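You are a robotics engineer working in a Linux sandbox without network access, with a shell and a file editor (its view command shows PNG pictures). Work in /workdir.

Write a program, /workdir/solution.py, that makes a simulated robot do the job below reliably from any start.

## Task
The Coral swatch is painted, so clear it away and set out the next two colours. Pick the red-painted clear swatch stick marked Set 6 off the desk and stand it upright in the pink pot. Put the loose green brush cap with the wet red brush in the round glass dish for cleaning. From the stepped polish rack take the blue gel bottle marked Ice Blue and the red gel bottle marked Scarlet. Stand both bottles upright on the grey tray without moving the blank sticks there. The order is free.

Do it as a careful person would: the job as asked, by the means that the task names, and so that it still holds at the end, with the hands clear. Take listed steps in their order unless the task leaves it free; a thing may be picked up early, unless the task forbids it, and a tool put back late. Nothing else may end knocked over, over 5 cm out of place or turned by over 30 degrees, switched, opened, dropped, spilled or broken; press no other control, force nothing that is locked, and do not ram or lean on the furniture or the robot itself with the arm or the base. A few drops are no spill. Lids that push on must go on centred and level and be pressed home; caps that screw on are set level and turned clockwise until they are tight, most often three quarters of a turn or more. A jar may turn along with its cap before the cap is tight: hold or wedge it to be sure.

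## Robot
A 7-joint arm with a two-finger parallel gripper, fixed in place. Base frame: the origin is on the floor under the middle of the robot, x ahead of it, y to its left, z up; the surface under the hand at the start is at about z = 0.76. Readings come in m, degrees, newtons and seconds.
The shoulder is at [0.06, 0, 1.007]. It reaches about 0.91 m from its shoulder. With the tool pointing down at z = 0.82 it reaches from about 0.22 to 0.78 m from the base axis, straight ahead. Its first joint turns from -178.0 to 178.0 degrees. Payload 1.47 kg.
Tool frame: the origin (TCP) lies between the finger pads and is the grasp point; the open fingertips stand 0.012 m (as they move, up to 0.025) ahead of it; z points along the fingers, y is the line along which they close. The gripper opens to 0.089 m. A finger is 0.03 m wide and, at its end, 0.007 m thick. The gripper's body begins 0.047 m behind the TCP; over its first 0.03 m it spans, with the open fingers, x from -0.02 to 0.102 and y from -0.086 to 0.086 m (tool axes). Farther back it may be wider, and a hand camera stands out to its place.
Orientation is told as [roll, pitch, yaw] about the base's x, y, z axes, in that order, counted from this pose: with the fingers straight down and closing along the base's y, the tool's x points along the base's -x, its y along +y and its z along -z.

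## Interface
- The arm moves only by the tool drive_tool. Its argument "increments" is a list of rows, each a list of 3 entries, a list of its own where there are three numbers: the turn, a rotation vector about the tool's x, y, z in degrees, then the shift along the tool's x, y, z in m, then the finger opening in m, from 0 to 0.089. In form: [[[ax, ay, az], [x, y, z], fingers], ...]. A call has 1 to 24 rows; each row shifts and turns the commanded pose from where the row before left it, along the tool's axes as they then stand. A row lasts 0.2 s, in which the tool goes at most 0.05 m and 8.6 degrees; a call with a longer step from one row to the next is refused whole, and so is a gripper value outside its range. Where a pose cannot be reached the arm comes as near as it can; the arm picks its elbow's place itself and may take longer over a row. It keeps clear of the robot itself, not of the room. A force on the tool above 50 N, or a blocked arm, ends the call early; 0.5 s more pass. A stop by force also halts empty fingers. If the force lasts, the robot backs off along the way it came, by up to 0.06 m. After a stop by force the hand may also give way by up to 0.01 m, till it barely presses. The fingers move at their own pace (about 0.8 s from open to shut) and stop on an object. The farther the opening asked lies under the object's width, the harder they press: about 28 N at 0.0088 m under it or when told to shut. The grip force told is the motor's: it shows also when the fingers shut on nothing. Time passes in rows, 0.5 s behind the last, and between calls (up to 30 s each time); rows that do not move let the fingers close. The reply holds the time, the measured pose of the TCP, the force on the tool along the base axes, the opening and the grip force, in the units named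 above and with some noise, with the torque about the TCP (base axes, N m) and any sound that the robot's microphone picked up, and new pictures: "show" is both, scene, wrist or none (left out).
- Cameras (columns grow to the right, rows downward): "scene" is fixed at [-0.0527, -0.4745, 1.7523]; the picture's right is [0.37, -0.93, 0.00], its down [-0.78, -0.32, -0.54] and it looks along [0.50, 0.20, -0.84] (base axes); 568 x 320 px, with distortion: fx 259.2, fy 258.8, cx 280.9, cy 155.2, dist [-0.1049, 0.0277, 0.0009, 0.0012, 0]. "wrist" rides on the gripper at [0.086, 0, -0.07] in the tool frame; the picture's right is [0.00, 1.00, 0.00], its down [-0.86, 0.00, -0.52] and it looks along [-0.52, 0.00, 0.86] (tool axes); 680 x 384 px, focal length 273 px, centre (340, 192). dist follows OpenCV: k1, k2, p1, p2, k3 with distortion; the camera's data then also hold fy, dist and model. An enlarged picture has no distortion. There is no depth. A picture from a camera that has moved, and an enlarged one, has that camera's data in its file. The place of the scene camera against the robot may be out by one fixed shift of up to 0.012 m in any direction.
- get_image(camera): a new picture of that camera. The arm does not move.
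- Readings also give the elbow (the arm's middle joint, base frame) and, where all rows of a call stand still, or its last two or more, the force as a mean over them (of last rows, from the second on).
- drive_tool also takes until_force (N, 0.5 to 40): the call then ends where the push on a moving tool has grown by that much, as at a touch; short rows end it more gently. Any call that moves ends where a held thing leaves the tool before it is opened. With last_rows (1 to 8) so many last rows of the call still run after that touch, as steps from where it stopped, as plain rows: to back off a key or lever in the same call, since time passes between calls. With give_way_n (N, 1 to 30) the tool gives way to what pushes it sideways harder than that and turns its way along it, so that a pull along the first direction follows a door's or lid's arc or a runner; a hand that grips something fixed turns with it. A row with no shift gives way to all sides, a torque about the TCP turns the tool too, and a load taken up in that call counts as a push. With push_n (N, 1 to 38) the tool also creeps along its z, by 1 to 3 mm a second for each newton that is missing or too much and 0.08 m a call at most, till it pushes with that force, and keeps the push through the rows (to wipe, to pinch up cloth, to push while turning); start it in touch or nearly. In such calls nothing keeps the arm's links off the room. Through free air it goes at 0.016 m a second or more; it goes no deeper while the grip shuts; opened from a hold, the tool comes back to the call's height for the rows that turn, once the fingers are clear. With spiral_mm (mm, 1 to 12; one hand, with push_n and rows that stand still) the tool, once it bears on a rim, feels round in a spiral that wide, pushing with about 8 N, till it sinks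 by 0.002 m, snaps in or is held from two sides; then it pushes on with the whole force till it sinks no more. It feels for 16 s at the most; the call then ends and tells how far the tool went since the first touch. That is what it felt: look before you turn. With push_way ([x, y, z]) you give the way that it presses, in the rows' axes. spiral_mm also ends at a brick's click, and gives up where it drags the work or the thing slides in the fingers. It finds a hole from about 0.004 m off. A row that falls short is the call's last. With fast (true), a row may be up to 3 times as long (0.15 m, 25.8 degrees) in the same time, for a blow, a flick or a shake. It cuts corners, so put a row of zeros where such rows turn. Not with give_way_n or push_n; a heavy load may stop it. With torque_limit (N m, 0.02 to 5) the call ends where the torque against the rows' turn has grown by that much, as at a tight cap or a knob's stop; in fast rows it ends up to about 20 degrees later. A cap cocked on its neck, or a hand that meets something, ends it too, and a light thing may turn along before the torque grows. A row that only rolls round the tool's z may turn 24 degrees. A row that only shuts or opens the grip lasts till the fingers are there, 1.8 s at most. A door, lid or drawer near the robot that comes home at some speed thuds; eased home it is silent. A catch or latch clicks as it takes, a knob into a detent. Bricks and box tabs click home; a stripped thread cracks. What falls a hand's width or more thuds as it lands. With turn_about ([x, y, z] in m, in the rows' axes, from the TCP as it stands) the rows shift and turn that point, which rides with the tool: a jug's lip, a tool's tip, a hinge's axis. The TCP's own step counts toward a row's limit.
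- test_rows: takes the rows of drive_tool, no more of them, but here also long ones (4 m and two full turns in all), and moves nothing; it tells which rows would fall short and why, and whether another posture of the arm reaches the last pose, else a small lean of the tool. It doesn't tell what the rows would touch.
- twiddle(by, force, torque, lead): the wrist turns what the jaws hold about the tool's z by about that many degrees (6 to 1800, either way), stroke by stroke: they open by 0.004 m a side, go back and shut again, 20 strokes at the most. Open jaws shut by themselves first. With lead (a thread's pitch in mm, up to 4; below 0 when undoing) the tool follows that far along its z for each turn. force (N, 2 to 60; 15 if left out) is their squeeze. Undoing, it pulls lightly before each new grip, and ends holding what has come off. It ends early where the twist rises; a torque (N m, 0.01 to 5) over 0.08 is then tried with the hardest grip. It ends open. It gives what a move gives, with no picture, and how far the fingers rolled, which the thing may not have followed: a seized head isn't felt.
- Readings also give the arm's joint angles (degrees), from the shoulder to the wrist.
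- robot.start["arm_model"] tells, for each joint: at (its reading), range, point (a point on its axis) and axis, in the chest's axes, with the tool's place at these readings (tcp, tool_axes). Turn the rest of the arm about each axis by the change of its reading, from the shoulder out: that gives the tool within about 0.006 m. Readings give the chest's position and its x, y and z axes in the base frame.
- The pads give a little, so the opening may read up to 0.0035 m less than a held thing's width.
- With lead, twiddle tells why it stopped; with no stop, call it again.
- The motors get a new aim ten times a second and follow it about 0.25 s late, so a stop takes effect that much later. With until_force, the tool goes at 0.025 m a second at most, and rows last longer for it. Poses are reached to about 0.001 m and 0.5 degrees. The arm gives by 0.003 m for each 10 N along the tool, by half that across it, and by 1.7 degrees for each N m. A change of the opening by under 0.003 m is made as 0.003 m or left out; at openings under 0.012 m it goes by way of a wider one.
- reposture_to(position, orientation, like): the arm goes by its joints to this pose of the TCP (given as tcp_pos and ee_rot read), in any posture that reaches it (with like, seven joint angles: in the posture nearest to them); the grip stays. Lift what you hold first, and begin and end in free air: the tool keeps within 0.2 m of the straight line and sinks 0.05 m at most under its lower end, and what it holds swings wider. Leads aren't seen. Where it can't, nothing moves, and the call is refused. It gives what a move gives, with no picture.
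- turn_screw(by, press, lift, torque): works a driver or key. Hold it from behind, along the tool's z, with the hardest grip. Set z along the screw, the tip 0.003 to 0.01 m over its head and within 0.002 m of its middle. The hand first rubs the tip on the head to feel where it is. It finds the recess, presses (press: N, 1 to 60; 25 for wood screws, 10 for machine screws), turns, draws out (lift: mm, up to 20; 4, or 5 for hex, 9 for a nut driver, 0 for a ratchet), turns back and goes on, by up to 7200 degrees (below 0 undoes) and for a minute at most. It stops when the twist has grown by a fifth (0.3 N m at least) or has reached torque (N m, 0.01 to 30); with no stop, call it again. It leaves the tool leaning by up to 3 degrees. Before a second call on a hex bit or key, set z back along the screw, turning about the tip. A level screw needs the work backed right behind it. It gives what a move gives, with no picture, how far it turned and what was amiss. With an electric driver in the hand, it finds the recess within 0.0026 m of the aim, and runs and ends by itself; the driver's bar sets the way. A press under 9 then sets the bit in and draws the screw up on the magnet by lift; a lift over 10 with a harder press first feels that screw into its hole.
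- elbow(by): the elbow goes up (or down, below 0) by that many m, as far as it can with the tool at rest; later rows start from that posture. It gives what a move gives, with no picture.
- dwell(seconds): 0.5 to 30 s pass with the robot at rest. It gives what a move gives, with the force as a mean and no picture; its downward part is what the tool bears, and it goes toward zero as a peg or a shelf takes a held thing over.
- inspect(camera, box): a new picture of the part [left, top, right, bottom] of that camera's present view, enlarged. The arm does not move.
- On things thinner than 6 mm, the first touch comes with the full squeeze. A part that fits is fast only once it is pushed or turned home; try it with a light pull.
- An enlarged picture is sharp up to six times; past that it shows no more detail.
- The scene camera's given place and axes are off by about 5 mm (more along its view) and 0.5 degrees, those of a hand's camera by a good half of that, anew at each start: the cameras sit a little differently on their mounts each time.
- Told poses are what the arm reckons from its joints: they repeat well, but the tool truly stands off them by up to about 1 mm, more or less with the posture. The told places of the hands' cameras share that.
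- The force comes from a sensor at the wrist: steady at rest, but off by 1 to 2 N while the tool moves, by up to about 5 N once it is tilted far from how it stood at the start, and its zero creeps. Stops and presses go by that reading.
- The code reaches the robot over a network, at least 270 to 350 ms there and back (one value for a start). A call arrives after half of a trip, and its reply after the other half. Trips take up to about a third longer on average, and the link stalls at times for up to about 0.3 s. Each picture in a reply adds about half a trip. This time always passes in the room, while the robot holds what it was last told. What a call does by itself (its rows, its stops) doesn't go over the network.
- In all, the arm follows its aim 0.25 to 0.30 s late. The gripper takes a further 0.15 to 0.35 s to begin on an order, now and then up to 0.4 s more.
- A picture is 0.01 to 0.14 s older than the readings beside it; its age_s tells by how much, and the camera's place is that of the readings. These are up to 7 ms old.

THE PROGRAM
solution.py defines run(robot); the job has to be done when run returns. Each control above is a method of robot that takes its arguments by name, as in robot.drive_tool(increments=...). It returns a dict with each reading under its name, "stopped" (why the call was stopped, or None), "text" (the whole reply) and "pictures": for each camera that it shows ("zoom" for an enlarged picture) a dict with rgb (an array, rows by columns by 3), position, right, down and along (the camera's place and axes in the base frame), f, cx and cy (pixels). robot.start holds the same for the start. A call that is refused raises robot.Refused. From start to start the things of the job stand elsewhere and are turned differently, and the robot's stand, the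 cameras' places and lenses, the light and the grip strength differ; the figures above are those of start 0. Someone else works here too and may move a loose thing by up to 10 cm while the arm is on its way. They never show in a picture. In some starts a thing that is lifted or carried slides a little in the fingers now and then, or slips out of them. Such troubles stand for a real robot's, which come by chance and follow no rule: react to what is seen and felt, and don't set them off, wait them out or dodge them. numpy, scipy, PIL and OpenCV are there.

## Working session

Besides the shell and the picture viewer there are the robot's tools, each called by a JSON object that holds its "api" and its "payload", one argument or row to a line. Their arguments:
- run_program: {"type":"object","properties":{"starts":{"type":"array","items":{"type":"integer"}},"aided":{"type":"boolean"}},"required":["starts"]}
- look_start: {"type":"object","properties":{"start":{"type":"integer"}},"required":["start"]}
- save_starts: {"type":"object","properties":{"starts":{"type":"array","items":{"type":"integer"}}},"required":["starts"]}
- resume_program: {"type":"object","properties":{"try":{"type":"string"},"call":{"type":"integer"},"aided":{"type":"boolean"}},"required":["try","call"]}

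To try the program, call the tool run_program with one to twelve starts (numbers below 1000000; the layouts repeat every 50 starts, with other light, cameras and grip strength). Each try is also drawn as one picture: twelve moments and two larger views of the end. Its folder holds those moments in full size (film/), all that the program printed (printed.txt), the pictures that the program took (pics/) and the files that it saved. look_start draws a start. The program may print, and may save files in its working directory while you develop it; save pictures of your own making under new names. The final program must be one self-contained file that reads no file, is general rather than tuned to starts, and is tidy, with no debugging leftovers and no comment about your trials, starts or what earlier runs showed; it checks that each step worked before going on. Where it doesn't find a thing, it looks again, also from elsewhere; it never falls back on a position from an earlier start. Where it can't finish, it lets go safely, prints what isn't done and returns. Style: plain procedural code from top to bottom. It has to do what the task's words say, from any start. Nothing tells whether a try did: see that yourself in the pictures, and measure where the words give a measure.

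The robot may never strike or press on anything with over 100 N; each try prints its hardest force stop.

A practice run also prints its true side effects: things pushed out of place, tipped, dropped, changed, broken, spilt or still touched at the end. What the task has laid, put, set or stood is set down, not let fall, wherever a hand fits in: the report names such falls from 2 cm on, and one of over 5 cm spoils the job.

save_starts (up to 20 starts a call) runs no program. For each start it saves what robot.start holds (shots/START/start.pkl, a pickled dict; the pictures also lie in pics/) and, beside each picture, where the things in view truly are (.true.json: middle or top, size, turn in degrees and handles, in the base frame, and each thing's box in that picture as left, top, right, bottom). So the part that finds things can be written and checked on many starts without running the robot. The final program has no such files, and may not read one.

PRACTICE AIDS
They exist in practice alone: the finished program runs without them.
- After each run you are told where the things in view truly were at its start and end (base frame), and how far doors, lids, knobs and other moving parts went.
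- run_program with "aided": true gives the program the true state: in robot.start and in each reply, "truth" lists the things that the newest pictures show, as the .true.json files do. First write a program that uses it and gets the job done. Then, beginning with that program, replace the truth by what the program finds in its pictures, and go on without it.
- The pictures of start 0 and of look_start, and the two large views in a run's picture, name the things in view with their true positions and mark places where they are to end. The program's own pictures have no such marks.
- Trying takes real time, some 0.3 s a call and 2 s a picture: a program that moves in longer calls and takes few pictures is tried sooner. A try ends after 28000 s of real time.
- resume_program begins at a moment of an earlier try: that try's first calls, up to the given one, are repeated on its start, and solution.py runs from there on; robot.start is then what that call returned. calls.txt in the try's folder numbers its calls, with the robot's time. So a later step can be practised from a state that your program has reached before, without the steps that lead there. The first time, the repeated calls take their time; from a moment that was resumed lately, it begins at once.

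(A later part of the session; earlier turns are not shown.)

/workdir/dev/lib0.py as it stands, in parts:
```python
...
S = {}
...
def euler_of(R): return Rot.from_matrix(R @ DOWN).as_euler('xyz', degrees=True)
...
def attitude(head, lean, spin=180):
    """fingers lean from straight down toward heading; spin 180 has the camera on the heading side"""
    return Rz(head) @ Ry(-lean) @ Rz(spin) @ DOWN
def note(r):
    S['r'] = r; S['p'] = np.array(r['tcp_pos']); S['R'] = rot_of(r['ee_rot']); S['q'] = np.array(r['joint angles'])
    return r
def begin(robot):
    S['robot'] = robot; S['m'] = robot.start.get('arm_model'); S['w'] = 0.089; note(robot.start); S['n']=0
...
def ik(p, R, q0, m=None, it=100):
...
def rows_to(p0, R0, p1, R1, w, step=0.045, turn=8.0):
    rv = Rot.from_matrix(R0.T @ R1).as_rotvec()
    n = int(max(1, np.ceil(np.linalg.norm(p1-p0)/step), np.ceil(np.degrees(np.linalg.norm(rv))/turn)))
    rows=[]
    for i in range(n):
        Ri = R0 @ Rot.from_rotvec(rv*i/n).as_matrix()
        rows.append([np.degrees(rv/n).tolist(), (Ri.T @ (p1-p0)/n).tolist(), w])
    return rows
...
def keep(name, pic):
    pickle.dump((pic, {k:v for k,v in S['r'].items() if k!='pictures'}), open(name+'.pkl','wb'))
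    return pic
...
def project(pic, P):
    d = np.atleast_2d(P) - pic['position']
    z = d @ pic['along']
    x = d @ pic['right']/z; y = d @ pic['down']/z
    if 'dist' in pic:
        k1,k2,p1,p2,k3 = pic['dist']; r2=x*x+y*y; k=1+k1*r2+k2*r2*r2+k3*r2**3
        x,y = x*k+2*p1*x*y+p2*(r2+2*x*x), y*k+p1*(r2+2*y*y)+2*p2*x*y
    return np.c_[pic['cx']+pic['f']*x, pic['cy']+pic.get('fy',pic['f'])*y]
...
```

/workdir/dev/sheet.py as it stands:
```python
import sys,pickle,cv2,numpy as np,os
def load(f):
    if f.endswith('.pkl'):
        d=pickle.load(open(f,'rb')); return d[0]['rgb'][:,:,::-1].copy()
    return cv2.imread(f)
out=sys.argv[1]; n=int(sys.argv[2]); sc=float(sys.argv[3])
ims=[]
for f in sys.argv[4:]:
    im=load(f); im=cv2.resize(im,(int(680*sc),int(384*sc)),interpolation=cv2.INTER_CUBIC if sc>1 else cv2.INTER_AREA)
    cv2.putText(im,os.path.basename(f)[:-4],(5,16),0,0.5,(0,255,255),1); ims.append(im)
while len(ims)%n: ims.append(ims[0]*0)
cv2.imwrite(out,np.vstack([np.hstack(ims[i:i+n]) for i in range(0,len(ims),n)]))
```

```bash
cd /workdir/runs/005_start0; cut -c1-200 printed.txt | grep -v position\' | head -52; python3 ../../dev/sheet.py ../../dev/a.png 2 1.2 scenez0.pkl scenez45.pkl wz0.pkl wz45.pkl sidez.pkl sidez2.pkl topz.pkl w45.pkl
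```

```text
posture [ 0.42 -0.52  0.91] [-55.3226  34.8164   0.0168  77.889   -0.0154  67.2906  -0.3072]
   -> [ 0.4199 -0.5198  0.9094] [-54.7  34.8  -0.8  78.1   0.4  67.1  -0.7] None 3.3
go [ 0.42 -0.52  0.83] err [-0.3  0.2 -0.5] 0.22 q [-54.4  39.8  -1.2  83.    0.8  57.4  -0.8] F [0.1, 0.2, -0.1] w 0.0241 t 5.0
go [ 0.42  -0.52   0.795] err [-0.3  0.6 -0.7] 0.0 q [-54.3  42.6  -1.3  84.4   1.   53.   -0.9] F [0.3, 0.2, 0.0] w 0.0241 t 6.8
still [ 0.42   -0.5196  0.7943] [0.0, 0.0, 125.1] [0.5, 0.2, 0.2] [-0.03, 0.07, 0.0] 0.0241 0.1 None 8.9
touch [ 0.4202 -0.5208  0.7857] [0.0, 0.0, 125.1] [0.1, 0.6, 0.6] 0.0241 stopped in row 7: the force on the tool changed by as much as was asked; the commanded pose now lies on the row's line, as far 
clock: 11.1
tcp_pos: [0.4202, -0.5208, 0.7857]
ee_rot: [0.0, 0.0, 125.1]
contact_force: [0.1, 0.6, 0.6]
torque: [-0.05, 0.04, 0.0]
width: 0.0241
finger_force: 0.1
joint angles: [-54.3, 43.6, -1.3, 84.6, 1.1, 51.9, -1.0]
elbow: [0.1991, -0.1962, 1.1829]
joints allow a turn about the tool's z of: [200.0, -200.0]
chest position: [-0.0, 0.0001, 1.0069]
chest axes: [[1.0, 0.0, 0.0], [0.0, 1.0, 0.0], [0.0, 0.0, 1.0]]
stopped in row 7: the force on the tool changed by as much as was asked; the commanded pose now lies on the row's line, as far along as the tool got
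still [ 0.4199 -0.5197  0.7857] [0.0, 0.0, 125.1] [0.0, 0.2, 0.2] [-0.03, 0.01, 0.0] 0.0241 0.0 None 12.5
still [ 0.42   -0.5197  0.7857] [0.0, 0.0, 125.1] [0.1, 0.3, 0.2] [-0.05, 0.02, 0.0] 0.0241 0.1 None 13.9
lean 0 model 0.785
go [ 0.42 -0.52  0.83] err [0.  0.  0.3] 0.45 q [-53.6  30.8  -1.8 103.5   1.4  30.5  -0.9] F [0.5, 0.2, 0.0] w 0.0241 t 17.1
go [ 0.42  -0.52   0.798] err [ 0.     -0.5     0.7304] 0.22 q [-54.   34.3  -1.4 103.7   2.   27.2  -1.7] F [-0.1, 0.1, -0.2] w 0.0241 t 18.3
still [ 0.4201 -0.5197  0.7977] [-0.1, 14.9, 125.0] [0.4, 0.3, 0.0] [-0.05, 0.06, -0.02] 0.0241 0.0 None 19.7
touch [ 0.4202 -0.5196  0.7887] [-0.1, 14.9, 125.0] [0.1, 0.2, 0.3] 0.0241 stopped in row 7: the force on the tool changed by as much as was asked; the commanded pose now lies on the row's line, as fa
still [ 0.4202 -0.5196  0.7888] [-0.1, 14.9, 125.0] [0.1, 0.3, 0.2] [-0.03, 0.03, 0.0] 0.0241 0.0 None 23.3
still [ 0.4202 -0.5197  0.7888] [-0.2, 14.9, 125.0] [0.1, 0.1, 0.0] [-0.01, 0.02, 0.0] 0.0241 0.1 None 24.8
lean 15 model 0.7880304313337645
go [ 0.42 -0.52  0.83] err [0.2 0.2 0.3] 0.22 q [-54.5  27.9  -0.5 117.3   3.2   4.7  -3.1] F [-0.1, 0.3, -0.1] w 0.0241 t 26.2
go [ 0.42   -0.52    0.7992] err [ 0.1     0.8    -0.6494] 0.22 q [-54.9  32.    0.  116.9   3.4   1.   -3.4] F [0.1, -0.2, 0.2] w 0.0241 t 27.2
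still [ 0.4201 -0.5203  0.7991] [0.0, 30.2, 125.1] [-0.2, 0.2, 0.2] [-0.02, -0.02, 0.01] 0.0241 0.0 None 28.6
touch [ 0.4198 -0.5208  0.7899] [0.0, 30.1, 125.1] [-0.3, 0.6, -0.3] 0.0241 stopped in row 7: the force on the tool changed by as much as was asked; the commanded pose now lies on the row's line, as f
still [ 0.4198 -0.5208  0.7899] [0.0, 30.2, 125.1] [-0.4, 0.4, -0.4] [-0.08, -0.08, 0.01] 0.0241 0.2 None 32.2
still [ 0.4198 -0.5208  0.7899] [0.0, 30.2, 125.1] [-0.3, 0.5, -0.5] [-0.11, -0.07, -0.01] 0.0241 0.0 None 33.6
lean 30 model 0.789150635094611
go [ 0.42 -0.52  0.83] err [-0.1 -1.6  0.9] 0.41 q [-57.6  30.5   3.1 125.6   2.9 -20.9  -3.6] F [-0.2, 0.4, -0.2] w 0.0241 t 34.8
go [ 0.42   -0.52    0.7983] err [-0.1     1.5    -2.5157] 0.31 q [-56.9  35.5   2.4 123.9   3.  -24.3  -3.8] F [0.2, 0.1, 0.5] w 0.0241 t 35.8
still [ 0.42   -0.521   0.7992] [0.3, 44.8, 125.1] [-0.2, 0.4, 0.0] [-0.05, -0.04, 0.0] 0.0241 0.1 None 37.2
touch [ 0.4199 -0.5214  0.7892] [0.3, 44.7, 125.1] [-0.3, 0.2, 0.4] 0.0241 stopped in row 8: the force on the tool changed by as much as was asked; the commanded pose now lies on the row's line, as fa
still [ 0.42   -0.5215  0.7892] [0.3, 44.7, 125.1] [-0.1, 0.3, 0.1] [-0.03, -0.02, -0.01] 0.0241 0.1 None 40.9
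still [ 0.42   -0.5216  0.7892] [0.3, 44.8, 125.1] [-0.2, 0.1, 0.0] [-0.01, -0.02, 0.0] 0.0241 0.2 None 42.3
lean 45 model 0.7882842712474619
go [ 0.42 -0.52  0.88] err [ 0.8 -0.7 -0.5] 0.51 q [-52.8  35.7  -3.5  81.5   2.4  62.4  -1.4] F [-0.2, 0.6, 0.1] w 0.0887 t 46.1
go [ 0.3288 -0.4665  0.8637] err [0.1372 0.3978 0.3968] 0.4 q [-56.3  28.  -12.5  96.8  23.9  69.3  45.8] F [0.7, 0.5, -0.4] w 0.0887 t 49.0
go [ 0.3808 -0.3923  0.8336] err [-0.1036  0.1033  0.112 ] 0.1 q [-22.7  17.4 -22.7 122.4 -20.7  40.1  96.4] F [0.0, 0.2, 0.4] w 0.0887 t 52.5
```

View /workdir/dev/a.png

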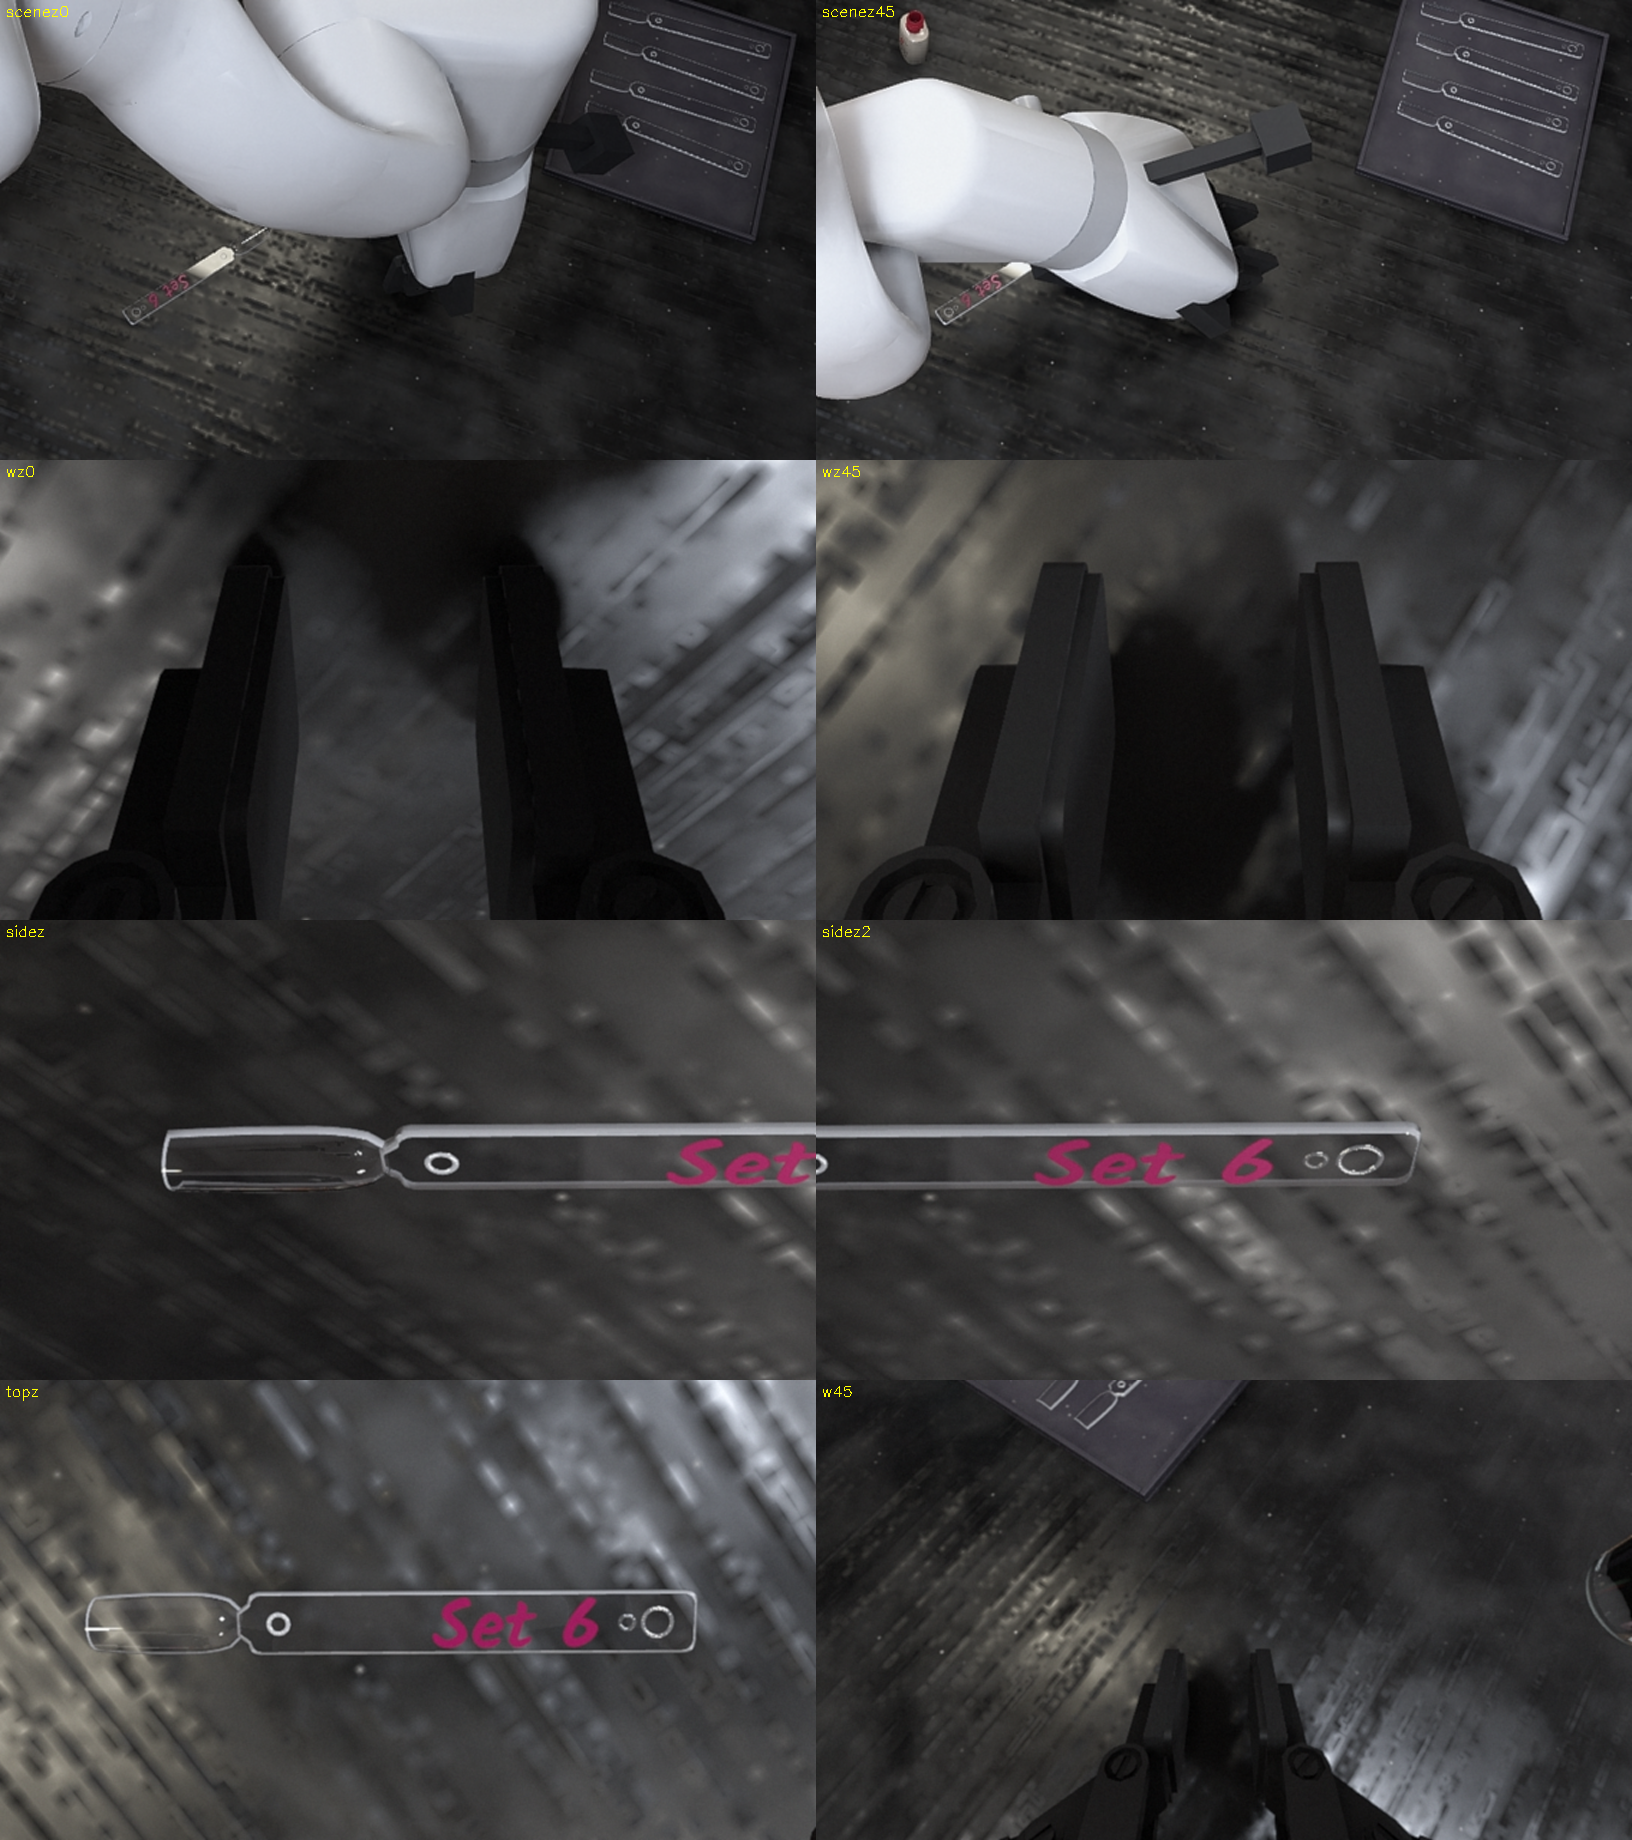

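```bash
cd /workdir
cat > dev/lib1.py <<'E'
def sync():
    S['cp']=S['p'].copy(); S['cR']=S['R'].copy()
def drive(rows, **kw):
    r=note(S['robot'].drive_tool(increments=rows, **kw)); return r
def go(p, R=None, w=None, step=0.045, turn=8.0, **kw):
    p = np.array(p, float); R = S['cR'] if R is None else R
    if w is not None: S['w'] = w
    rows = rows_to(S['cp'], S['cR'], p, R, S['w'], step, turn)
    for i in range(0, len(rows), 24):
        r = drive(rows[i:i+24], **kw)
        if r['stopped']:
            print('STOP', r['stopped'], S['p'], r['contact_force']); sync(); return r
    S['cp']=p; S['cR']=R
    e = p-S['p']; a = np.degrees(Rot.from_matrix(S['R'].T @ R).magnitude())
    print('go', p, 'err', (e*1000).round(1), round(a,2), 'q', S['q'], 'F', r['contact_force'], 'w', r['width'], r['finger_force'], 't', r['clock'])
    return r
def still(n=3,w=None):
    if w is not None: S['w']=w
    r=drive([[[0,0,0],[0,0,0],S['w']]]*n)
    print('still',S['p'],'err',((S['cp']-S['p'])*1000).round(1),r['ee_rot'],r['contact_force'],r['torque'],'w',r['width'],r['finger_force'],r['stopped'],r['clock'])
    return r
def touch(dist, f=2.0, d=(0,0,-1), step=0.002):
    return go(S['cp']+np.array(d)*dist, step=step, until_force=f)
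def solve(p,R):
    j1 = np.degrees(np.arctan2(p[1], p[0]-0.06)); out=[]; rng=np.array(S['m']['range'])
    for sw in (0,-30,30):
      for j5,j6 in ((0,70),(90,50),(-90,50),(150,40),(-150,40),(0,-30)):
        for j7 in (-120,0,120):
            q, ok = ik(p, R, [j1+sw, 25, -sw*1.5, 100, j5, j6, j7], it=40)
            if ok:
                margin=np.minimum(q-rng[:,0],rng[:,1]-q).min()
                out.append((abs(q[2])*0.5+max(0,35-margin)*4+max(0,25-abs(q[5]))*2+abs(q[4])*0.1,q))
    out.sort(key=lambda t:t[0]); return out[0][1] if out else None
def posture(p, R):
    p=np.array(p,float); q=solve(p,R); print('posture',p,q)
    r = note(S['robot'].reposture_to(position=p.tolist(), orientation=euler_of(R).tolist(), like=q.tolist()))
    print('   ->', S['p'], S['q'], r['stopped'], r['clock'], r['width'])
    S['cp']=p; S['cR']=R; still(1); sync()
    go(p,R)
    return r
def truth(name, r=None):
    return [ {k:v for k,v in t.items() if k!='name'} for t in (r or S['r']).get('truth',[]) if t['name']==name]
def shot(name, cam='wrist', what=None):
    r = S['robot'].get_image(camera=cam)
    if what: print('   TRUE',what,truth(what,r))
    S['shot']=r
    return keep(name, r['pictures'][cam])
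def zoom(name, pic, P, k, cam='wrist'):
    u,v = project(pic, P)[0]; H,W = pic['rgb'].shape[:2]
    w,h = W/k, H/k
    l = float(np.clip(u-w/2,0,W-w)); t = float(np.clip(v-h/2,0,H-h))
    r = S['robot'].inspect(camera=cam, box=[int(l),int(t),int(l+w),int(t+h)])
    return keep(name, r['pictures']['zoom'])
def unit(a): return np.array([np.cos(np.radians(a)),np.sin(np.radians(a)),0])
UP=np.array([0,0,1.0])
E
cat > dev/e3.py <<'E'
def run(robot):
    begin(robot); sync()
    st=truth('swatch stick')[0]; c=np.array(st['centre']); c[2]=0.76; yaw=st['yaw']; t=unit(yaw)
    corner=np.array([-0.0155,0,0.0255])
    first=True
    for lean in (45,30,0):
        R=attitude(yaw+180,lean)
        g=c+t*0.018
        p=g-R@corner
        if first: posture(p+UP*0.15,R); first=False
        go(p+UP*0.04,R,w=0.022)
        go(p+UP*0.006,R)
        touch(0.012); 
        still(1,0.0); still(2)
        pic=shot('g%d'%lean,what='swatch stick'); zoom('gz%d'%lean,pic,g-t*0.02,2.5)
        p0=S['cp'].copy()
        go(p0+UP*0.015,step=0.005); still(5)
        pic=shot('l%d'%lean,what='swatch stick'); zoom('lz%d'%lean,pic,g-t*0.02+UP*0.015,2.5)
        go(p0+UP*0.002,step=0.005); touch(0.006)
        still(1,0.022)
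        go(p0+UP*0.05)
        shot('r%d'%lean,what='swatch stick')
E
cat dev/lib0.py dev/lib1.py dev/e3.py > solution.py
```

```text
(no output)
```

{"api": "run_program", "payload": {
  "starts": [10],
  "aided": true
}}

```text
start 10: the program ran to its end; ended at 67 s after 51 calls; force stops 0; side effects: none; picture: runs/006_start10/film.png
truly, at the start (base frame, m): swatch stick middle [0.364, -0.278, 0.762], turned -86.0 degrees; brush pot middle [0.406, 0.204, 0.798], turned 160.0 degrees; gel polish bottle middle [0.84, 0.179, 0.785], turned -121.0 degrees; swatch tray top [0.58, -0.595, 0.763], turned -90.0 degrees; gel polish bottle middle [0.908, 0.138, 0.817], turned -106.0 degrees; brush cap middle [0.566, -0.336, 0.768], turned 16.0 degrees; glass dish middle [0.315, -0.556, 0.775], turned 14.0 degrees; marker cap middle [0.517, -0.112, 0.766], turned 17.0 degrees; marker pen middle [0.501, -0.061, 0.766], turned 17.0 degrees; gel polish bottle middle [0.541, -0.232, 0.78], turned 44.0 degrees; gel polish box lid middle [0.614, -0.058, 0.779], turned to -0.0 degrees (shut 0.0, open 150.0); gel polish box middle [0.616, -0.057, 0.769], turned -72.0 degrees; ten second key middle [0.751, -0.162, 0.851], slid to -0.0 (shut 0.0, open 0.002); thirty second key middle [0.766, -0.18, 0.855], slid to -0.0 (shut 0.0, open 0.002); low heat key middle [0.757, -0.222, 0.851], slid to -0.0 (shut 0.0, open 0.002); mixing cup middle [0.679, -0.039, 0.768], turned -90.0 degrees
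truly, at the end (base frame, m): swatch stick middle [0.389, -0.276, 0.762], turned -75.0 degrees; brush pot middle [0.406, 0.204, 0.798], turned 160.0 degrees; gel polish bottle middle [0.84, 0.179, 0.785], turned -121.0 degrees; swatch tray top [0.58, -0.595, 0.763], turned -90.0 degrees; gel polish bottle middle [0.908, 0.138, 0.817], turned -106.0 degrees; brush cap middle [0.566, -0.336, 0.768], turned 16.0 degrees; glass dish middle [0.315, -0.556, 0.775], turned 14.0 degrees; gel polish bottle middle [0.541, -0.232, 0.78], turned 44.0 degrees; marker pen middle [0.501, -0.061, 0.766], turned 17.0 degrees; brush cap middle [0.646, -0.421, 0.794], turned -89.0 degrees; business card middle [0.667, -0.346, 0.76], turned -120.0 degrees; base coat bottle middle [0.646, -0.421, 0.78], turned -89.0 degrees; gel polish box lid middle [0.614, -0.058, 0.779], turned to -0.0 degrees (shut 0.0, open 150.0); brush cap middle [0.673, -0.42, 0.794], turned 3.0 degrees; gel polish box middle [0.616, -0.057, 0.769], turned -72.0 degrees; top coat bottle middle [0.673, -0.42, 0.78], turned 3.0 degrees
truly, parts that move: gel polish box lid turns from 0 (shut) to 150 (open) degrees: -0 at the start, -0 to -0 on the way, -0 at the end; ten second key slides from 0 (shut) to 2 (open) mm: -0 at the start, -0 to -0 on the way, -0 at the end; thirty second key slides from 0 (shut) to 2 (open) mm: -0 at the start, -0 to -0 on the way, -0 at the end; low heat key slides from 0 (shut) to 2 (open) mm: -0 at the start, -0 to -0 on the way, -0 at the end
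0.0, -0.2, 0.1]
still [ 0.3651 -0.2963  0.7893] err [ 0.1  0.7 -0.7] [-0.1, 30.1, -85.9] [-0.9, -1.1, 2.1] [0.04, 0.05, 0.02] w 0.0217 0.1 None 46.3
go [ 0.3649 -0.2953  0.8403] err [ 0.1  0.1 -0.1] 0.0 q [ -87.5   25.2   38.7  112.7    2.4   71.7 -143.6] F [0.1, -0.2, -0.6] w 0.022 0.0 t 47.7
   TRUE swatch stick [{'centre': [0.388, -0.276, 0.762], 'size': [0.1, 0.01, 0.003], 'yaw': -75.0, 'tilt': 0, 'foot_top_z': [0.76, 0.763]}]
go [ 0.3642 -0.2805  0.8255] err [ 1.  -0.2  0.4] 0.41 q [ -83.6    3.7   40.7  139.9   -3.9   37.1 -133.6] F [0.0, -0.3, -0.3] w 0.022 0.1 t 49.7
go [ 0.3642 -0.2805  0.7915] err [-0.2  0.   0.1] 0.37 q [ -81.7   10.2   38.1  140.5  -11.8   31.8 -127.7] F [0.0, -0.2, 0.2] w 0.022 0.0 t 50.9
STOP stopped in row 5: the force on the tool changed by as much as was asked; the commanded pose now lies on the row's line, as far along as the tool got [ 0.3646 -0.2803  0.7863] [-0.2, -0.3, 0.6]
still [ 0.3646 -0.2802  0.7863] err [ 0.  -0.1  0. ] [0.3, -0.1, -86.3] [-0.3, -0.3, 0.0] [0.05, -0.05, -0.01] w 0.0 15.8 None 54.1
still [ 0.3646 -0.2803  0.7863] err [0. 0. 0.] [0.3, -0.1, -86.3] [-0.1, -0.2, -0.1] [0.04, -0.01, -0.01] w 0.0 16.8 None 55.4
   TRUE swatch stick [{'centre': [0.388, -0.276, 0.762], 'size': [0.1, 0.01, 0.003], 'yaw': -75.0, 'tilt': 0, 'foot_top_z': [0.76, 0.763]}]
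go [ 0.3646 -0.2803  0.8013] err [ 0.2 -0.1  0.1] 0.0 q [ -82.2    8.3   38.9  140.4   -9.3   33.2 -129.6] F [-0.1, -0.2, -0.2] w 0.0 16.2 t 58.0
still [ 0.3643 -0.2803  0.8009] err [0.3 0.  0.4] [0.3, -0.1, -86.3] [-0.1, -0.2, -0.2] [0.03, -0.01, 0.0] w 0.0 16.6 None 59.9
   TRUE swatch stick [{'centre': [0.388, -0.276, 0.762], 'size': [0.1, 0.01, 0.003], 'yaw': -75.0, 'tilt': 0, 'foot_top_z': [0.76, 0.763]}]
go [ 0.3646 -0.2803  0.7883] err [ 0.6 -0.4 -0.1] 0.1 q [ -81.3   10.6   37.6  140.7  -12.2   31.3 -127.5] F [-0.1, -0.2, -0.1] w 0.0 16.1 t 62.2
STOP stopped in row 4: the force on the tool changed by as much as was asked; the commanded pose now lies on the row's line, as far along as the tool got [ 0.364  -0.2802  0.7843] [-0.2, -0.1, 0.1]
still [ 0.3641 -0.2804  0.7852] err [-0.1  0.2 -0.9] [0.3, -0.1, -86.3] [0.0, 0.3, 2.4] [0.04, -0.03, -0.01] w 0.022 0.0 None 65.6
go [ 0.3646 -0.2803  0.8363] err [-0.4  0.3  0. ] 0.0 q [ -82.8    2.    40.1  139.2   -1.8   39.  -135. ] F [-0.3, -0.3, 0.1] w 0.022 0.1 t 66.8
   TRUE swatch stick [{'centre': [0.389, -0.276, 0.762], 'size': [0.1, 0.01, 0.003], 'yaw': -75.0, 'tilt': 0, 'foot_top_z': [0.76, 0.763]}]
```

```bash
cd /workdir/runs/006_start10; cut -c1-220 printed.txt | sed 's/stopped in row.*got//' | head -36; python3 ../../dev/sheet.py ../../dev/a.png 3 0.9 g45.pkl gz45.pkl lz45.pkl g30.pkl gz30.pkl lz30.pkl
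```

```text
posture [ 0.3657 -0.303   0.939 ] [ -90.9775   32.3369   43.509    92.1963    6.1048   99.3331 -140.0159]
   -> [ 0.3658 -0.3027  0.9392] [ -89.8   31.8   41.9   92.1    6.8   99.5 -140.5] None 6.9 0.0887
still [ 0.3659 -0.3026  0.9391] err [-0.2 -0.4 -0.1] [-0.2, 45.1, -86.2] [0.0, 0.1, -0.7] [0.06, 0.01, 0.02] w 0.0887 0.0 None 8.0
go [ 0.3657 -0.303   0.939 ] err [ 1.   1.1 -0.4] 0.38 q [ -90.2   31.5   42.    92.5    6.9   99.1 -141. ] F [-0.2, 0.1, -0.3] w 0.0887 0.1 t 9.1
go [ 0.3657 -0.303   0.829 ] err [-0.2  0.2 -0.5] 0.41 q [ -87.1   40.    37.8   98.3    2.3   85.9 -143.5] F [0.0, 0.0, -0.7] w 0.022 0.0 t 11.1
go [ 0.3657 -0.303   0.795 ] err [-0.8  1.  -0.2] 0.41 q [ -85.8   43.7   36.2   98.4    0.7   82.4 -144. ] F [0.0, -0.3, -0.4] w 0.022 0.0 t 12.2
STOP  [ 0.3662 -0.3036  0.7884] [0.1, -0.2, -0.1]
still [ 0.3661 -0.3036  0.7887] err [ 0.1  0.  -0.3] [0.2, 44.7, -85.6] [0.0, -0.2, 0.9] [0.09, 0.06, 0.07] w 0.0 15.6 stopped in row 1: the held thing left the tool; the commanded pose is now the measured one 15.9
still [ 0.3661 -0.3036  0.7889] err [ 0.1  0.  -0.5] [0.3, 44.7, -85.6] [0.4, -0.2, 0.0] [0.1, 0.05, 0.06] w 0.0 15.4 None 17.2
   TRUE swatch stick [{'centre': [0.371, -0.278, 0.762], 'size': [0.1, 0.01, 0.003], 'yaw': -80.0, 'tilt': 0, 'foot_top_z': [0.76, 0.763]}]
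go [ 0.3662 -0.3036  0.8034] err [ 0.3 -0.2 -0.5] 0.0 q [ -86.1   42.6   36.5   98.6    1.2   83.1 -144. ] F [0.3, 0.0, -0.7] w 0.0 14.8 t 19.8
still [ 0.366  -0.3033  0.8036] err [ 0.2 -0.3 -0.2] [0.3, 44.7, -85.6] [0.2, -0.1, -0.6] [0.08, 0.03, 0.04] w 0.0 15.4 None 21.7
   TRUE swatch stick [{'centre': [0.371, -0.278, 0.762], 'size': [0.1, 0.01, 0.003], 'yaw': -80.0, 'tilt': 0, 'foot_top_z': [0.76, 0.763]}]
go [ 0.3662 -0.3036  0.7904] err [ 0.  -0.3 -0.2] 0.0 q [ -85.6   44.    35.9   98.6    0.6   81.8 -144.2] F [0.0, -0.2, -0.3] w 0.0 15.6 t 24.1
STOP  [ 0.3663 -0.3036  0.789 ] [0.3, -0.4, 0.4]
still [ 0.3663 -0.3039  0.7895] err [ 0.   0.3 -0.5] [0.3, 44.7, -85.6] [0.1, -0.6, 1.1] [0.07, 0.03, 0.06] w 0.022 0.1 None 27.0
go [ 0.3662 -0.3036  0.8384] err [-0.1  0.2 -0.7] 0.1 q [ -86.9   38.9   37.6   98.     3.    86.9 -143.6] F [0.2, -0.1, -0.5] w 0.022 0.0 t 28.2
   TRUE swatch stick [{'centre': [0.382, -0.277, 0.762], 'size': [0.1, 0.01, 0.003], 'yaw': -80.0, 'tilt': 0, 'foot_top_z': [0.76, 0.763]}]
go [ 0.3652 -0.2953  0.8298] err [0.7 0.2 0.2] 0.36 q [ -87.8   26.7   39.1  113.1    1.3   70.3 -143.2] F [-0.1, -0.1, -0.5] w 0.022 0.0 t 30.1
go [ 0.3652 -0.2953  0.7958] err [-0.2 -0.1 -0.2] 0.33 q [ -86.2   30.7   37.3  113.8   -0.6   66.  -142.8] F [-0.2, 0.2, -0.3] w 0.022 0.1 t 31.2
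STOP  [ 0.3649 -0.2953  0.7903] [0.0, -0.1, 0.2]
still [ 0.3649 -0.2952  0.7904] err [ 0.  -0.1 -0.1] [-0.1, 30.1, -85.8] [0.2, -0.2, -0.4] [0.07, 0.03, 0.03] w 0.0 15.6 None 34.8
still [ 0.3649 -0.2953  0.7904] err [ 0.   0.  -0.1] [-0.1, 30.1, -85.8] [0.0, -0.1, -0.5] [0.06, 0.01, 0.02] w 0.0 16.6 None 36.0
   TRUE swatch stick [{'centre': [0.382, -0.277, 0.762], 'size': [0.1, 0.01, 0.003], 'yaw': -80.0, 'tilt': 0, 'foot_top_z': [0.76, 0.763]}]
go [ 0.3649 -0.2953  0.8053] err [0.1 0.  0. ] 0.0 q [ -86.6   29.4   37.7  113.8    0.1   67.1 -143. ] F [0.2, -0.3, -0.6] w 0.0 16.8 t 38.6
still [ 0.3648 -0.2951  0.8052] err [ 0.1 -0.2  0.1] [-0.1, 30.1, -85.8] [0.4, -0.2, -0.7] [0.09, 0.06, 0.04] w 0.0 16.1 None 40.4
   TRUE swatch stick [{'centre': [0.382, -0.277, 0.762], 'size': [0.1, 0.01, 0.003], 'yaw': -80.0, 'tilt': 0, 'foot_top_z': [0.76, 0.763]}]
go [ 0.3649 -0.2953  0.7923] err [-0.2 -0.2 -0.1] 0.14 q [ -86.    30.9   36.9  114.    -0.7   65.6 -142.9] F [-0.2, -0.2, -0.2] w 0.0 16.1 t 42.8
STOP  [ 0.3652 -0.2956  0.7886] [0.0, -0.2, 0.1]
still [ 0.3651 -0.2963  0.7893] err [ 0.1  0.7 -0.7] [-0.1, 30.1, -85.9] [-0.9, -1.1, 2.1] [0.04, 0.05, 0.02] w 0.0217 0.1 None 46.3
go [ 0.3649 -0.2953  0.8403] err [ 0.1  0.1 -0.1] 0.0 q [ -87.5   25.2   38.7  112.7    2.4   71.7 -143.6] F [0.1, -0.2, -0.6] w 0.022 0.0 t 47.7
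   TRUE swatch stick [{'centre': [0.388, -0.276, 0.762], 'size': [0.1, 0.01, 0.003], 'yaw': -75.0, 'tilt': 0, 'foot_top_z': [0.76, 0.763]}]
go [ 0.3642 -0.2805  0.8255] err [ 1.  -0.2  0.4] 0.41 q [ -83.6    3.7   40.7  139.9   -3.9   37.1 -133.6] F [0.0, -0.3, -0.3] w 0.022 0.1 t 49.7
go [ 0.3642 -0.2805  0.7915] err [-0.2  0.   0.1] 0.37 q [ -81.7   10.2   38.1  140.5  -11.8   31.8 -127.7] F [0.0, -0.2, 0.2] w 0.022 0.0 t 50.9
STOP  [ 0.3646 -0.2803  0.7863] [-0.2, -0.3, 0.6]
still [ 0.3646 -0.2802  0.7863] err [ 0.  -0.1  0. ] [0.3, -0.1, -86.3] [-0.3, -0.3, 0.0] [0.05, -0.05, -0.01] w 0.0 15.8 None 54.1
```

View /workdir/dev/a.png

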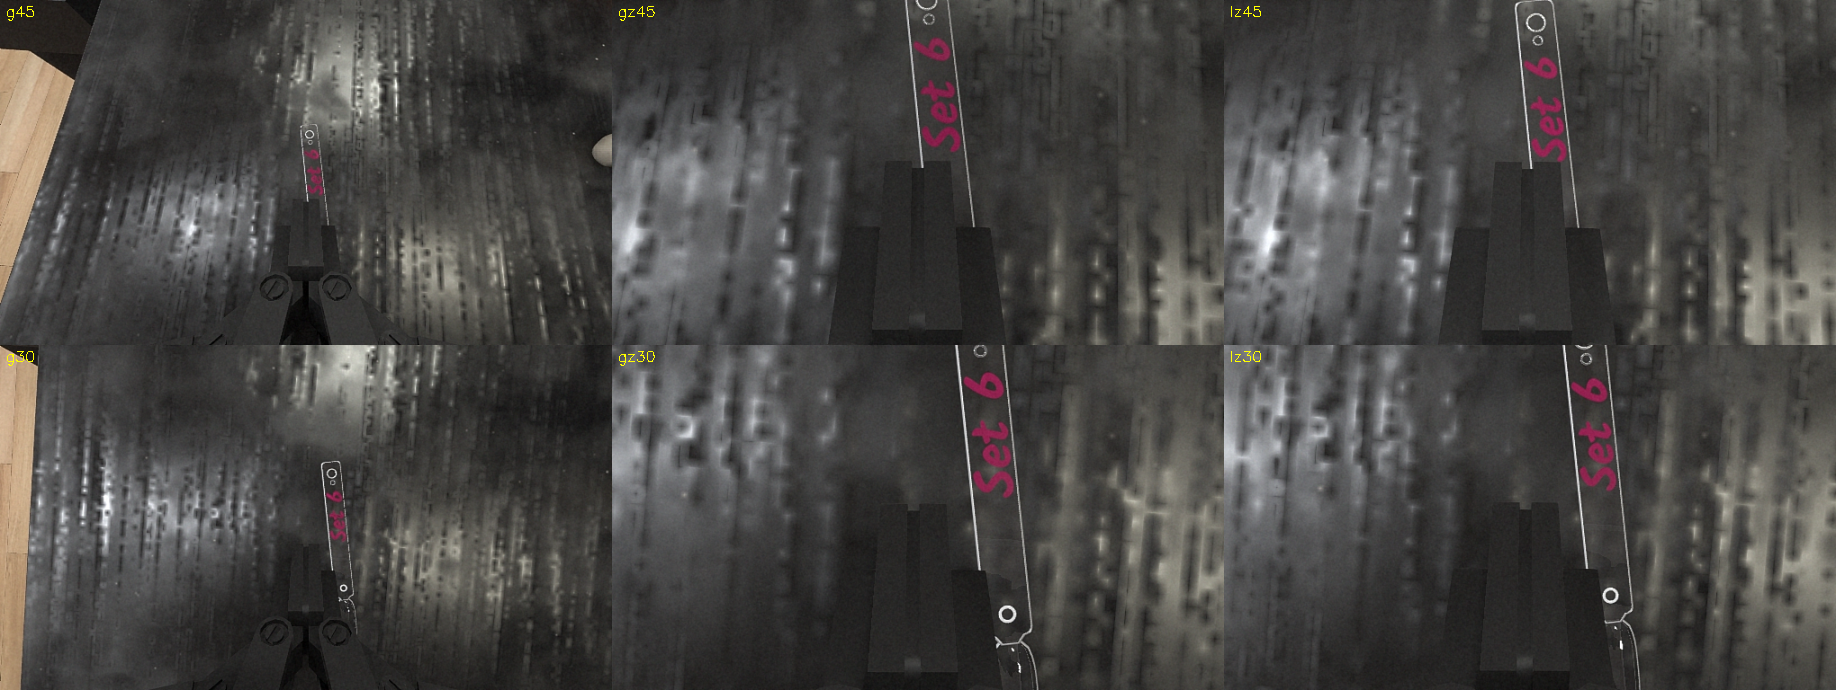

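```bash
cd /workdir; cat > dev/e3.py <<'E'
import builtins
def run(robot):
    begin(robot); sync()
    corner=np.array([-0.0155,0,0.0255])
    first=True
    st=truth('swatch stick')[0]
    for i,(lean,along,wc,press) in enumerate([(0,0.0,0.004,0),(0,0.022,0.0,0),(0,0.048,0.0,0),(15,0.018,0.004,0),(30,0.018,0.006,0.0007),(45,0.018,0.006,0.0007),(30,0.018,0.0,0.0007),(45,0.018,0.0,0.0007)]):
        c=np.array(st['centre']); c[2]=0.76; yaw=st['yaw']; t=unit(yaw)
        print('=====',lean,along,wc,press)
        R=attitude(yaw+180,lean)
        g=c+t*along
        p=g-R@corner
        if first: posture(p+UP*0.15,R); first=False
        go(p+UP*0.03,R,w=0.022)
        go(p+UP*0.004,R)
        touch(0.012); 
        if press: go(S['cp']-UP*press)
        still(1,wc); still(2)
        p0=S['cp'].copy()
        go(p0+UP*0.012,step=0.003); still(5)
        pic=shot('l%d'%i,what='swatch stick'); zoom('lz%d'%i,pic,g-t*0.0+UP*0.012,2.5)
        go(p0+UP*0.001,step=0.005)
        still(1,0.022)
        go(p0+UP*0.03)
        shot('r%d'%i,what='swatch stick'); st=truth('swatch stick',S['shot'])[0]
E
cat dev/lib0.py dev/lib1.py dev/e3.py > solution.py
```

```text
(no output)
```

{"api": "run_program", "payload": {
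  "starts": [10],
  "aided": true
}}

```text
start 10: the program ran to its end; ended at 155 s after 111 calls; force stops 0; side effects: none; picture: runs/007_start10/film.png
truly, at the start (base frame, m): swatch stick middle [0.364, -0.278, 0.762], turned -86.0 degrees; brush pot middle [0.406, 0.204, 0.798], turned 160.0 degrees; gel polish bottle middle [0.84, 0.179, 0.785], turned -121.0 degrees; swatch tray top [0.58, -0.595, 0.763], turned -90.0 degrees; gel polish bottle middle [0.908, 0.138, 0.817], turned -106.0 degrees; brush cap middle [0.566, -0.336, 0.768], turned 16.0 degrees; glass dish middle [0.315, -0.556, 0.775], turned 14.0 degrees; marker cap middle [0.517, -0.112, 0.766], turned 17.0 degrees; marker pen middle [0.501, -0.061, 0.766], turned 17.0 degrees; gel polish bottle middle [0.541, -0.232, 0.78], turned 44.0 degrees; gel polish box lid middle [0.614, -0.058, 0.779], turned to -0.0 degrees (shut 0.0, open 150.0); gel polish box middle [0.616, -0.057, 0.769], turned -72.0 degrees; ten second key middle [0.751, -0.162, 0.851], slid to -0.0 (shut 0.0, open 0.002); thirty second key middle [0.766, -0.18, 0.855], slid to -0.0 (shut 0.0, open 0.002); low heat key middle [0.757, -0.222, 0.851], slid to -0.0 (shut 0.0, open 0.002); mixing cup middle [0.679, -0.039, 0.768], turned -90.0 degrees
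truly, at the end (base frame, m): swatch stick middle [0.319, -0.223, 0.762], turned -69.0 degrees; brush pot middle [0.406, 0.204, 0.798], turned 160.0 degrees; gel polish bottle middle [0.84, 0.179, 0.785], turned -121.0 degrees; swatch tray top [0.58, -0.595, 0.763], turned -90.0 degrees; gel polish bottle middle [0.908, 0.138, 0.817], turned -106.0 degrees; brush cap middle [0.566, -0.336, 0.768], turned 16.0 degrees; glass dish middle [0.315, -0.556, 0.775], turned 14.0 degrees; gel polish bottle middle [0.541, -0.232, 0.78], turned 44.0 degrees; marker pen middle [0.501, -0.061, 0.766], turned 17.0 degrees; gel polish box lid middle [0.614, -0.058, 0.779], turned to -0.0 degrees (shut 0.0, open 150.0); gel polish box middle [0.616, -0.057, 0.769], turned -72.0 degrees; business card middle [0.667, -0.346, 0.76], turned -120.0 degrees; brush cap middle [0.646, -0.421, 0.794], turned -89.0 degrees; base coat bottle middle [0.646, -0.421, 0.78], turned -89.0 degrees; brush cap middle [0.673, -0.42, 0.794], turned 3.0 degrees; top coat bottle middle [0.673, -0.42, 0.78], turned 3.0 degrees
truly, parts that move: gel polish box lid turns from 0 (shut) to 150 (open) degrees: -0 at the start, -0 to -0 on the way, -0 at the end; ten second key slides from 0 (shut) to 2 (open) mm: -0 at the start, -0 to -0 on the way, -0 at the end; thirty second key slides from 0 (shut) to 2 (open) mm: -0 at the start, -0 to -0 on the way, -0 at the end; low heat key slides from 0 (shut) to 2 (open) mm: -0 at the start, -0 to -0 on the way, -0 at the end
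go [ 0.3062 -0.2465  0.7897] err [-0.2 -0.7  0. ] 0.1 q [ -39.3   16.2  -13.1  128.8   17.2   64.4 -167.2] F [0.1, -0.2, -0.2] w 0.0097 20.0 t 135.2
still [ 0.3062 -0.2457  0.7899] err [ 0.  -0.8 -0.2] [0.0, 30.0, -77.1] [0.0, -0.1, -0.2] [0.04, -0.01, 0.01] w 0.0224 0.1 None 136.7
go [ 0.3062 -0.2465  0.8187] err [ 0.3 -1.  -0.2] 0.22 q [ -39.1   12.1  -13.6  128.4   15.6   68.4 -165.5] F [-0.2, -0.3, -0.4] w 0.0224 0.1 t 137.7
   TRUE swatch stick [{'centre': [0.302, -0.228, 0.762], 'size': [0.1, 0.01, 0.003], 'yaw': -77.0, 'tilt': 0, 'foot_top_z': [0.76, 0.763]}]
===== 45 0.018 0.0 0.0007
go [ 0.3076 -0.2524  0.819 ] err [ 0.2 -0.4 -0.7] 0.2 q [ -43.5   25.1  -13.1  113.7   19.1   85.8 -169.8] F [-0.1, -0.5, -0.4] w 0.0224 0.0 t 139.4
go [ 0.3076 -0.2524  0.793 ] err [-0.6 -0.5 -0.2] 0.21 q [ -43.7   28.3  -12.6  113.9   19.8   82.7 -170.8] F [0.0, -0.2, -0.4] w 0.0224 0.2 t 140.5
STOP stopped in row 5: the force on the tool changed by as much as was asked; the commanded pose now lies on the row's line, as far along as the tool got [ 0.3081 -0.2521  0.7886] [-0.2, 0.0, 0.2]
go [ 0.3081 -0.2521  0.7879] err [ 0.1 -0.1 -0.7] 0.14 q [ -43.8   28.8  -12.5  114.    20.    82.  -171. ] F [1.1, -1.1, 2.3] w 0.022 0.1 t 143.3
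still [ 0.308  -0.2524  0.7885] err [ 0.1  0.3 -0.6] [0.0, 44.7, -77.0] [-0.2, -0.3, 3.0] [0.04, -0.03, 0.0] w 0.0101 19.9 None 144.7
still [ 0.308  -0.2523  0.7885] err [ 0.1  0.2 -0.6] [0.0, 44.7, -77.0] [-0.3, -0.1, 2.9] [0.04, -0.04, -0.01] w 0.0101 20.1 None 146.0
go [ 0.3081 -0.2521  0.7999] err [ 0.6 -0.4 -0. ] 0.14 q [ -43.8   27.3  -12.6  114.1   19.6   83.3 -170.5] F [-0.1, -0.1, -0.5] w 0.0101 19.5 t 147.8
still [ 0.3075 -0.2518  0.7997] err [ 0.6 -0.3  0.2] [0.0, 44.7, -77.0] [-0.1, -0.1, -0.5] [0.06, -0.02, 0.0] w 0.0101 20.0 None 149.6
   TRUE swatch stick [{'centre': [0.302, -0.227, 0.773], 'size': [0.1, 0.01, 0.003], 'yaw': -77.0, 'tilt': 0, 'foot_top_z': [0.771, 0.775]}]
STOP stopped in row 3: the held thing left the tool; the commanded pose is now the measured one [ 0.3076 -0.2522  0.7894] [-0.5, -0.5, 1.2]
still [ 0.3076 -0.2524  0.7896] err [ 0.   0.2 -0.2] [0.0, 44.7, -77.0] [-0.6, -0.5, 1.0] [0.07, -0.05, -0.02] w 0.022 0.1 None 153.8
go [ 0.3081 -0.2521  0.8179] err [ 0.3 -0.5  0.5] 0.1 q [ -43.8   25.2  -12.7  113.9   19.    85.3 -169.7] F [-0.1, -0.1, -0.3] w 0.022 0.0 t 154.9
   TRUE swatch stick [{'centre': [0.319, -0.223, 0.762], 'size': [0.1, 0.01, 0.003], 'yaw': -69.0, 'tilt': 0, 'foot_top_z': [0.76, 0.763]}]
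```

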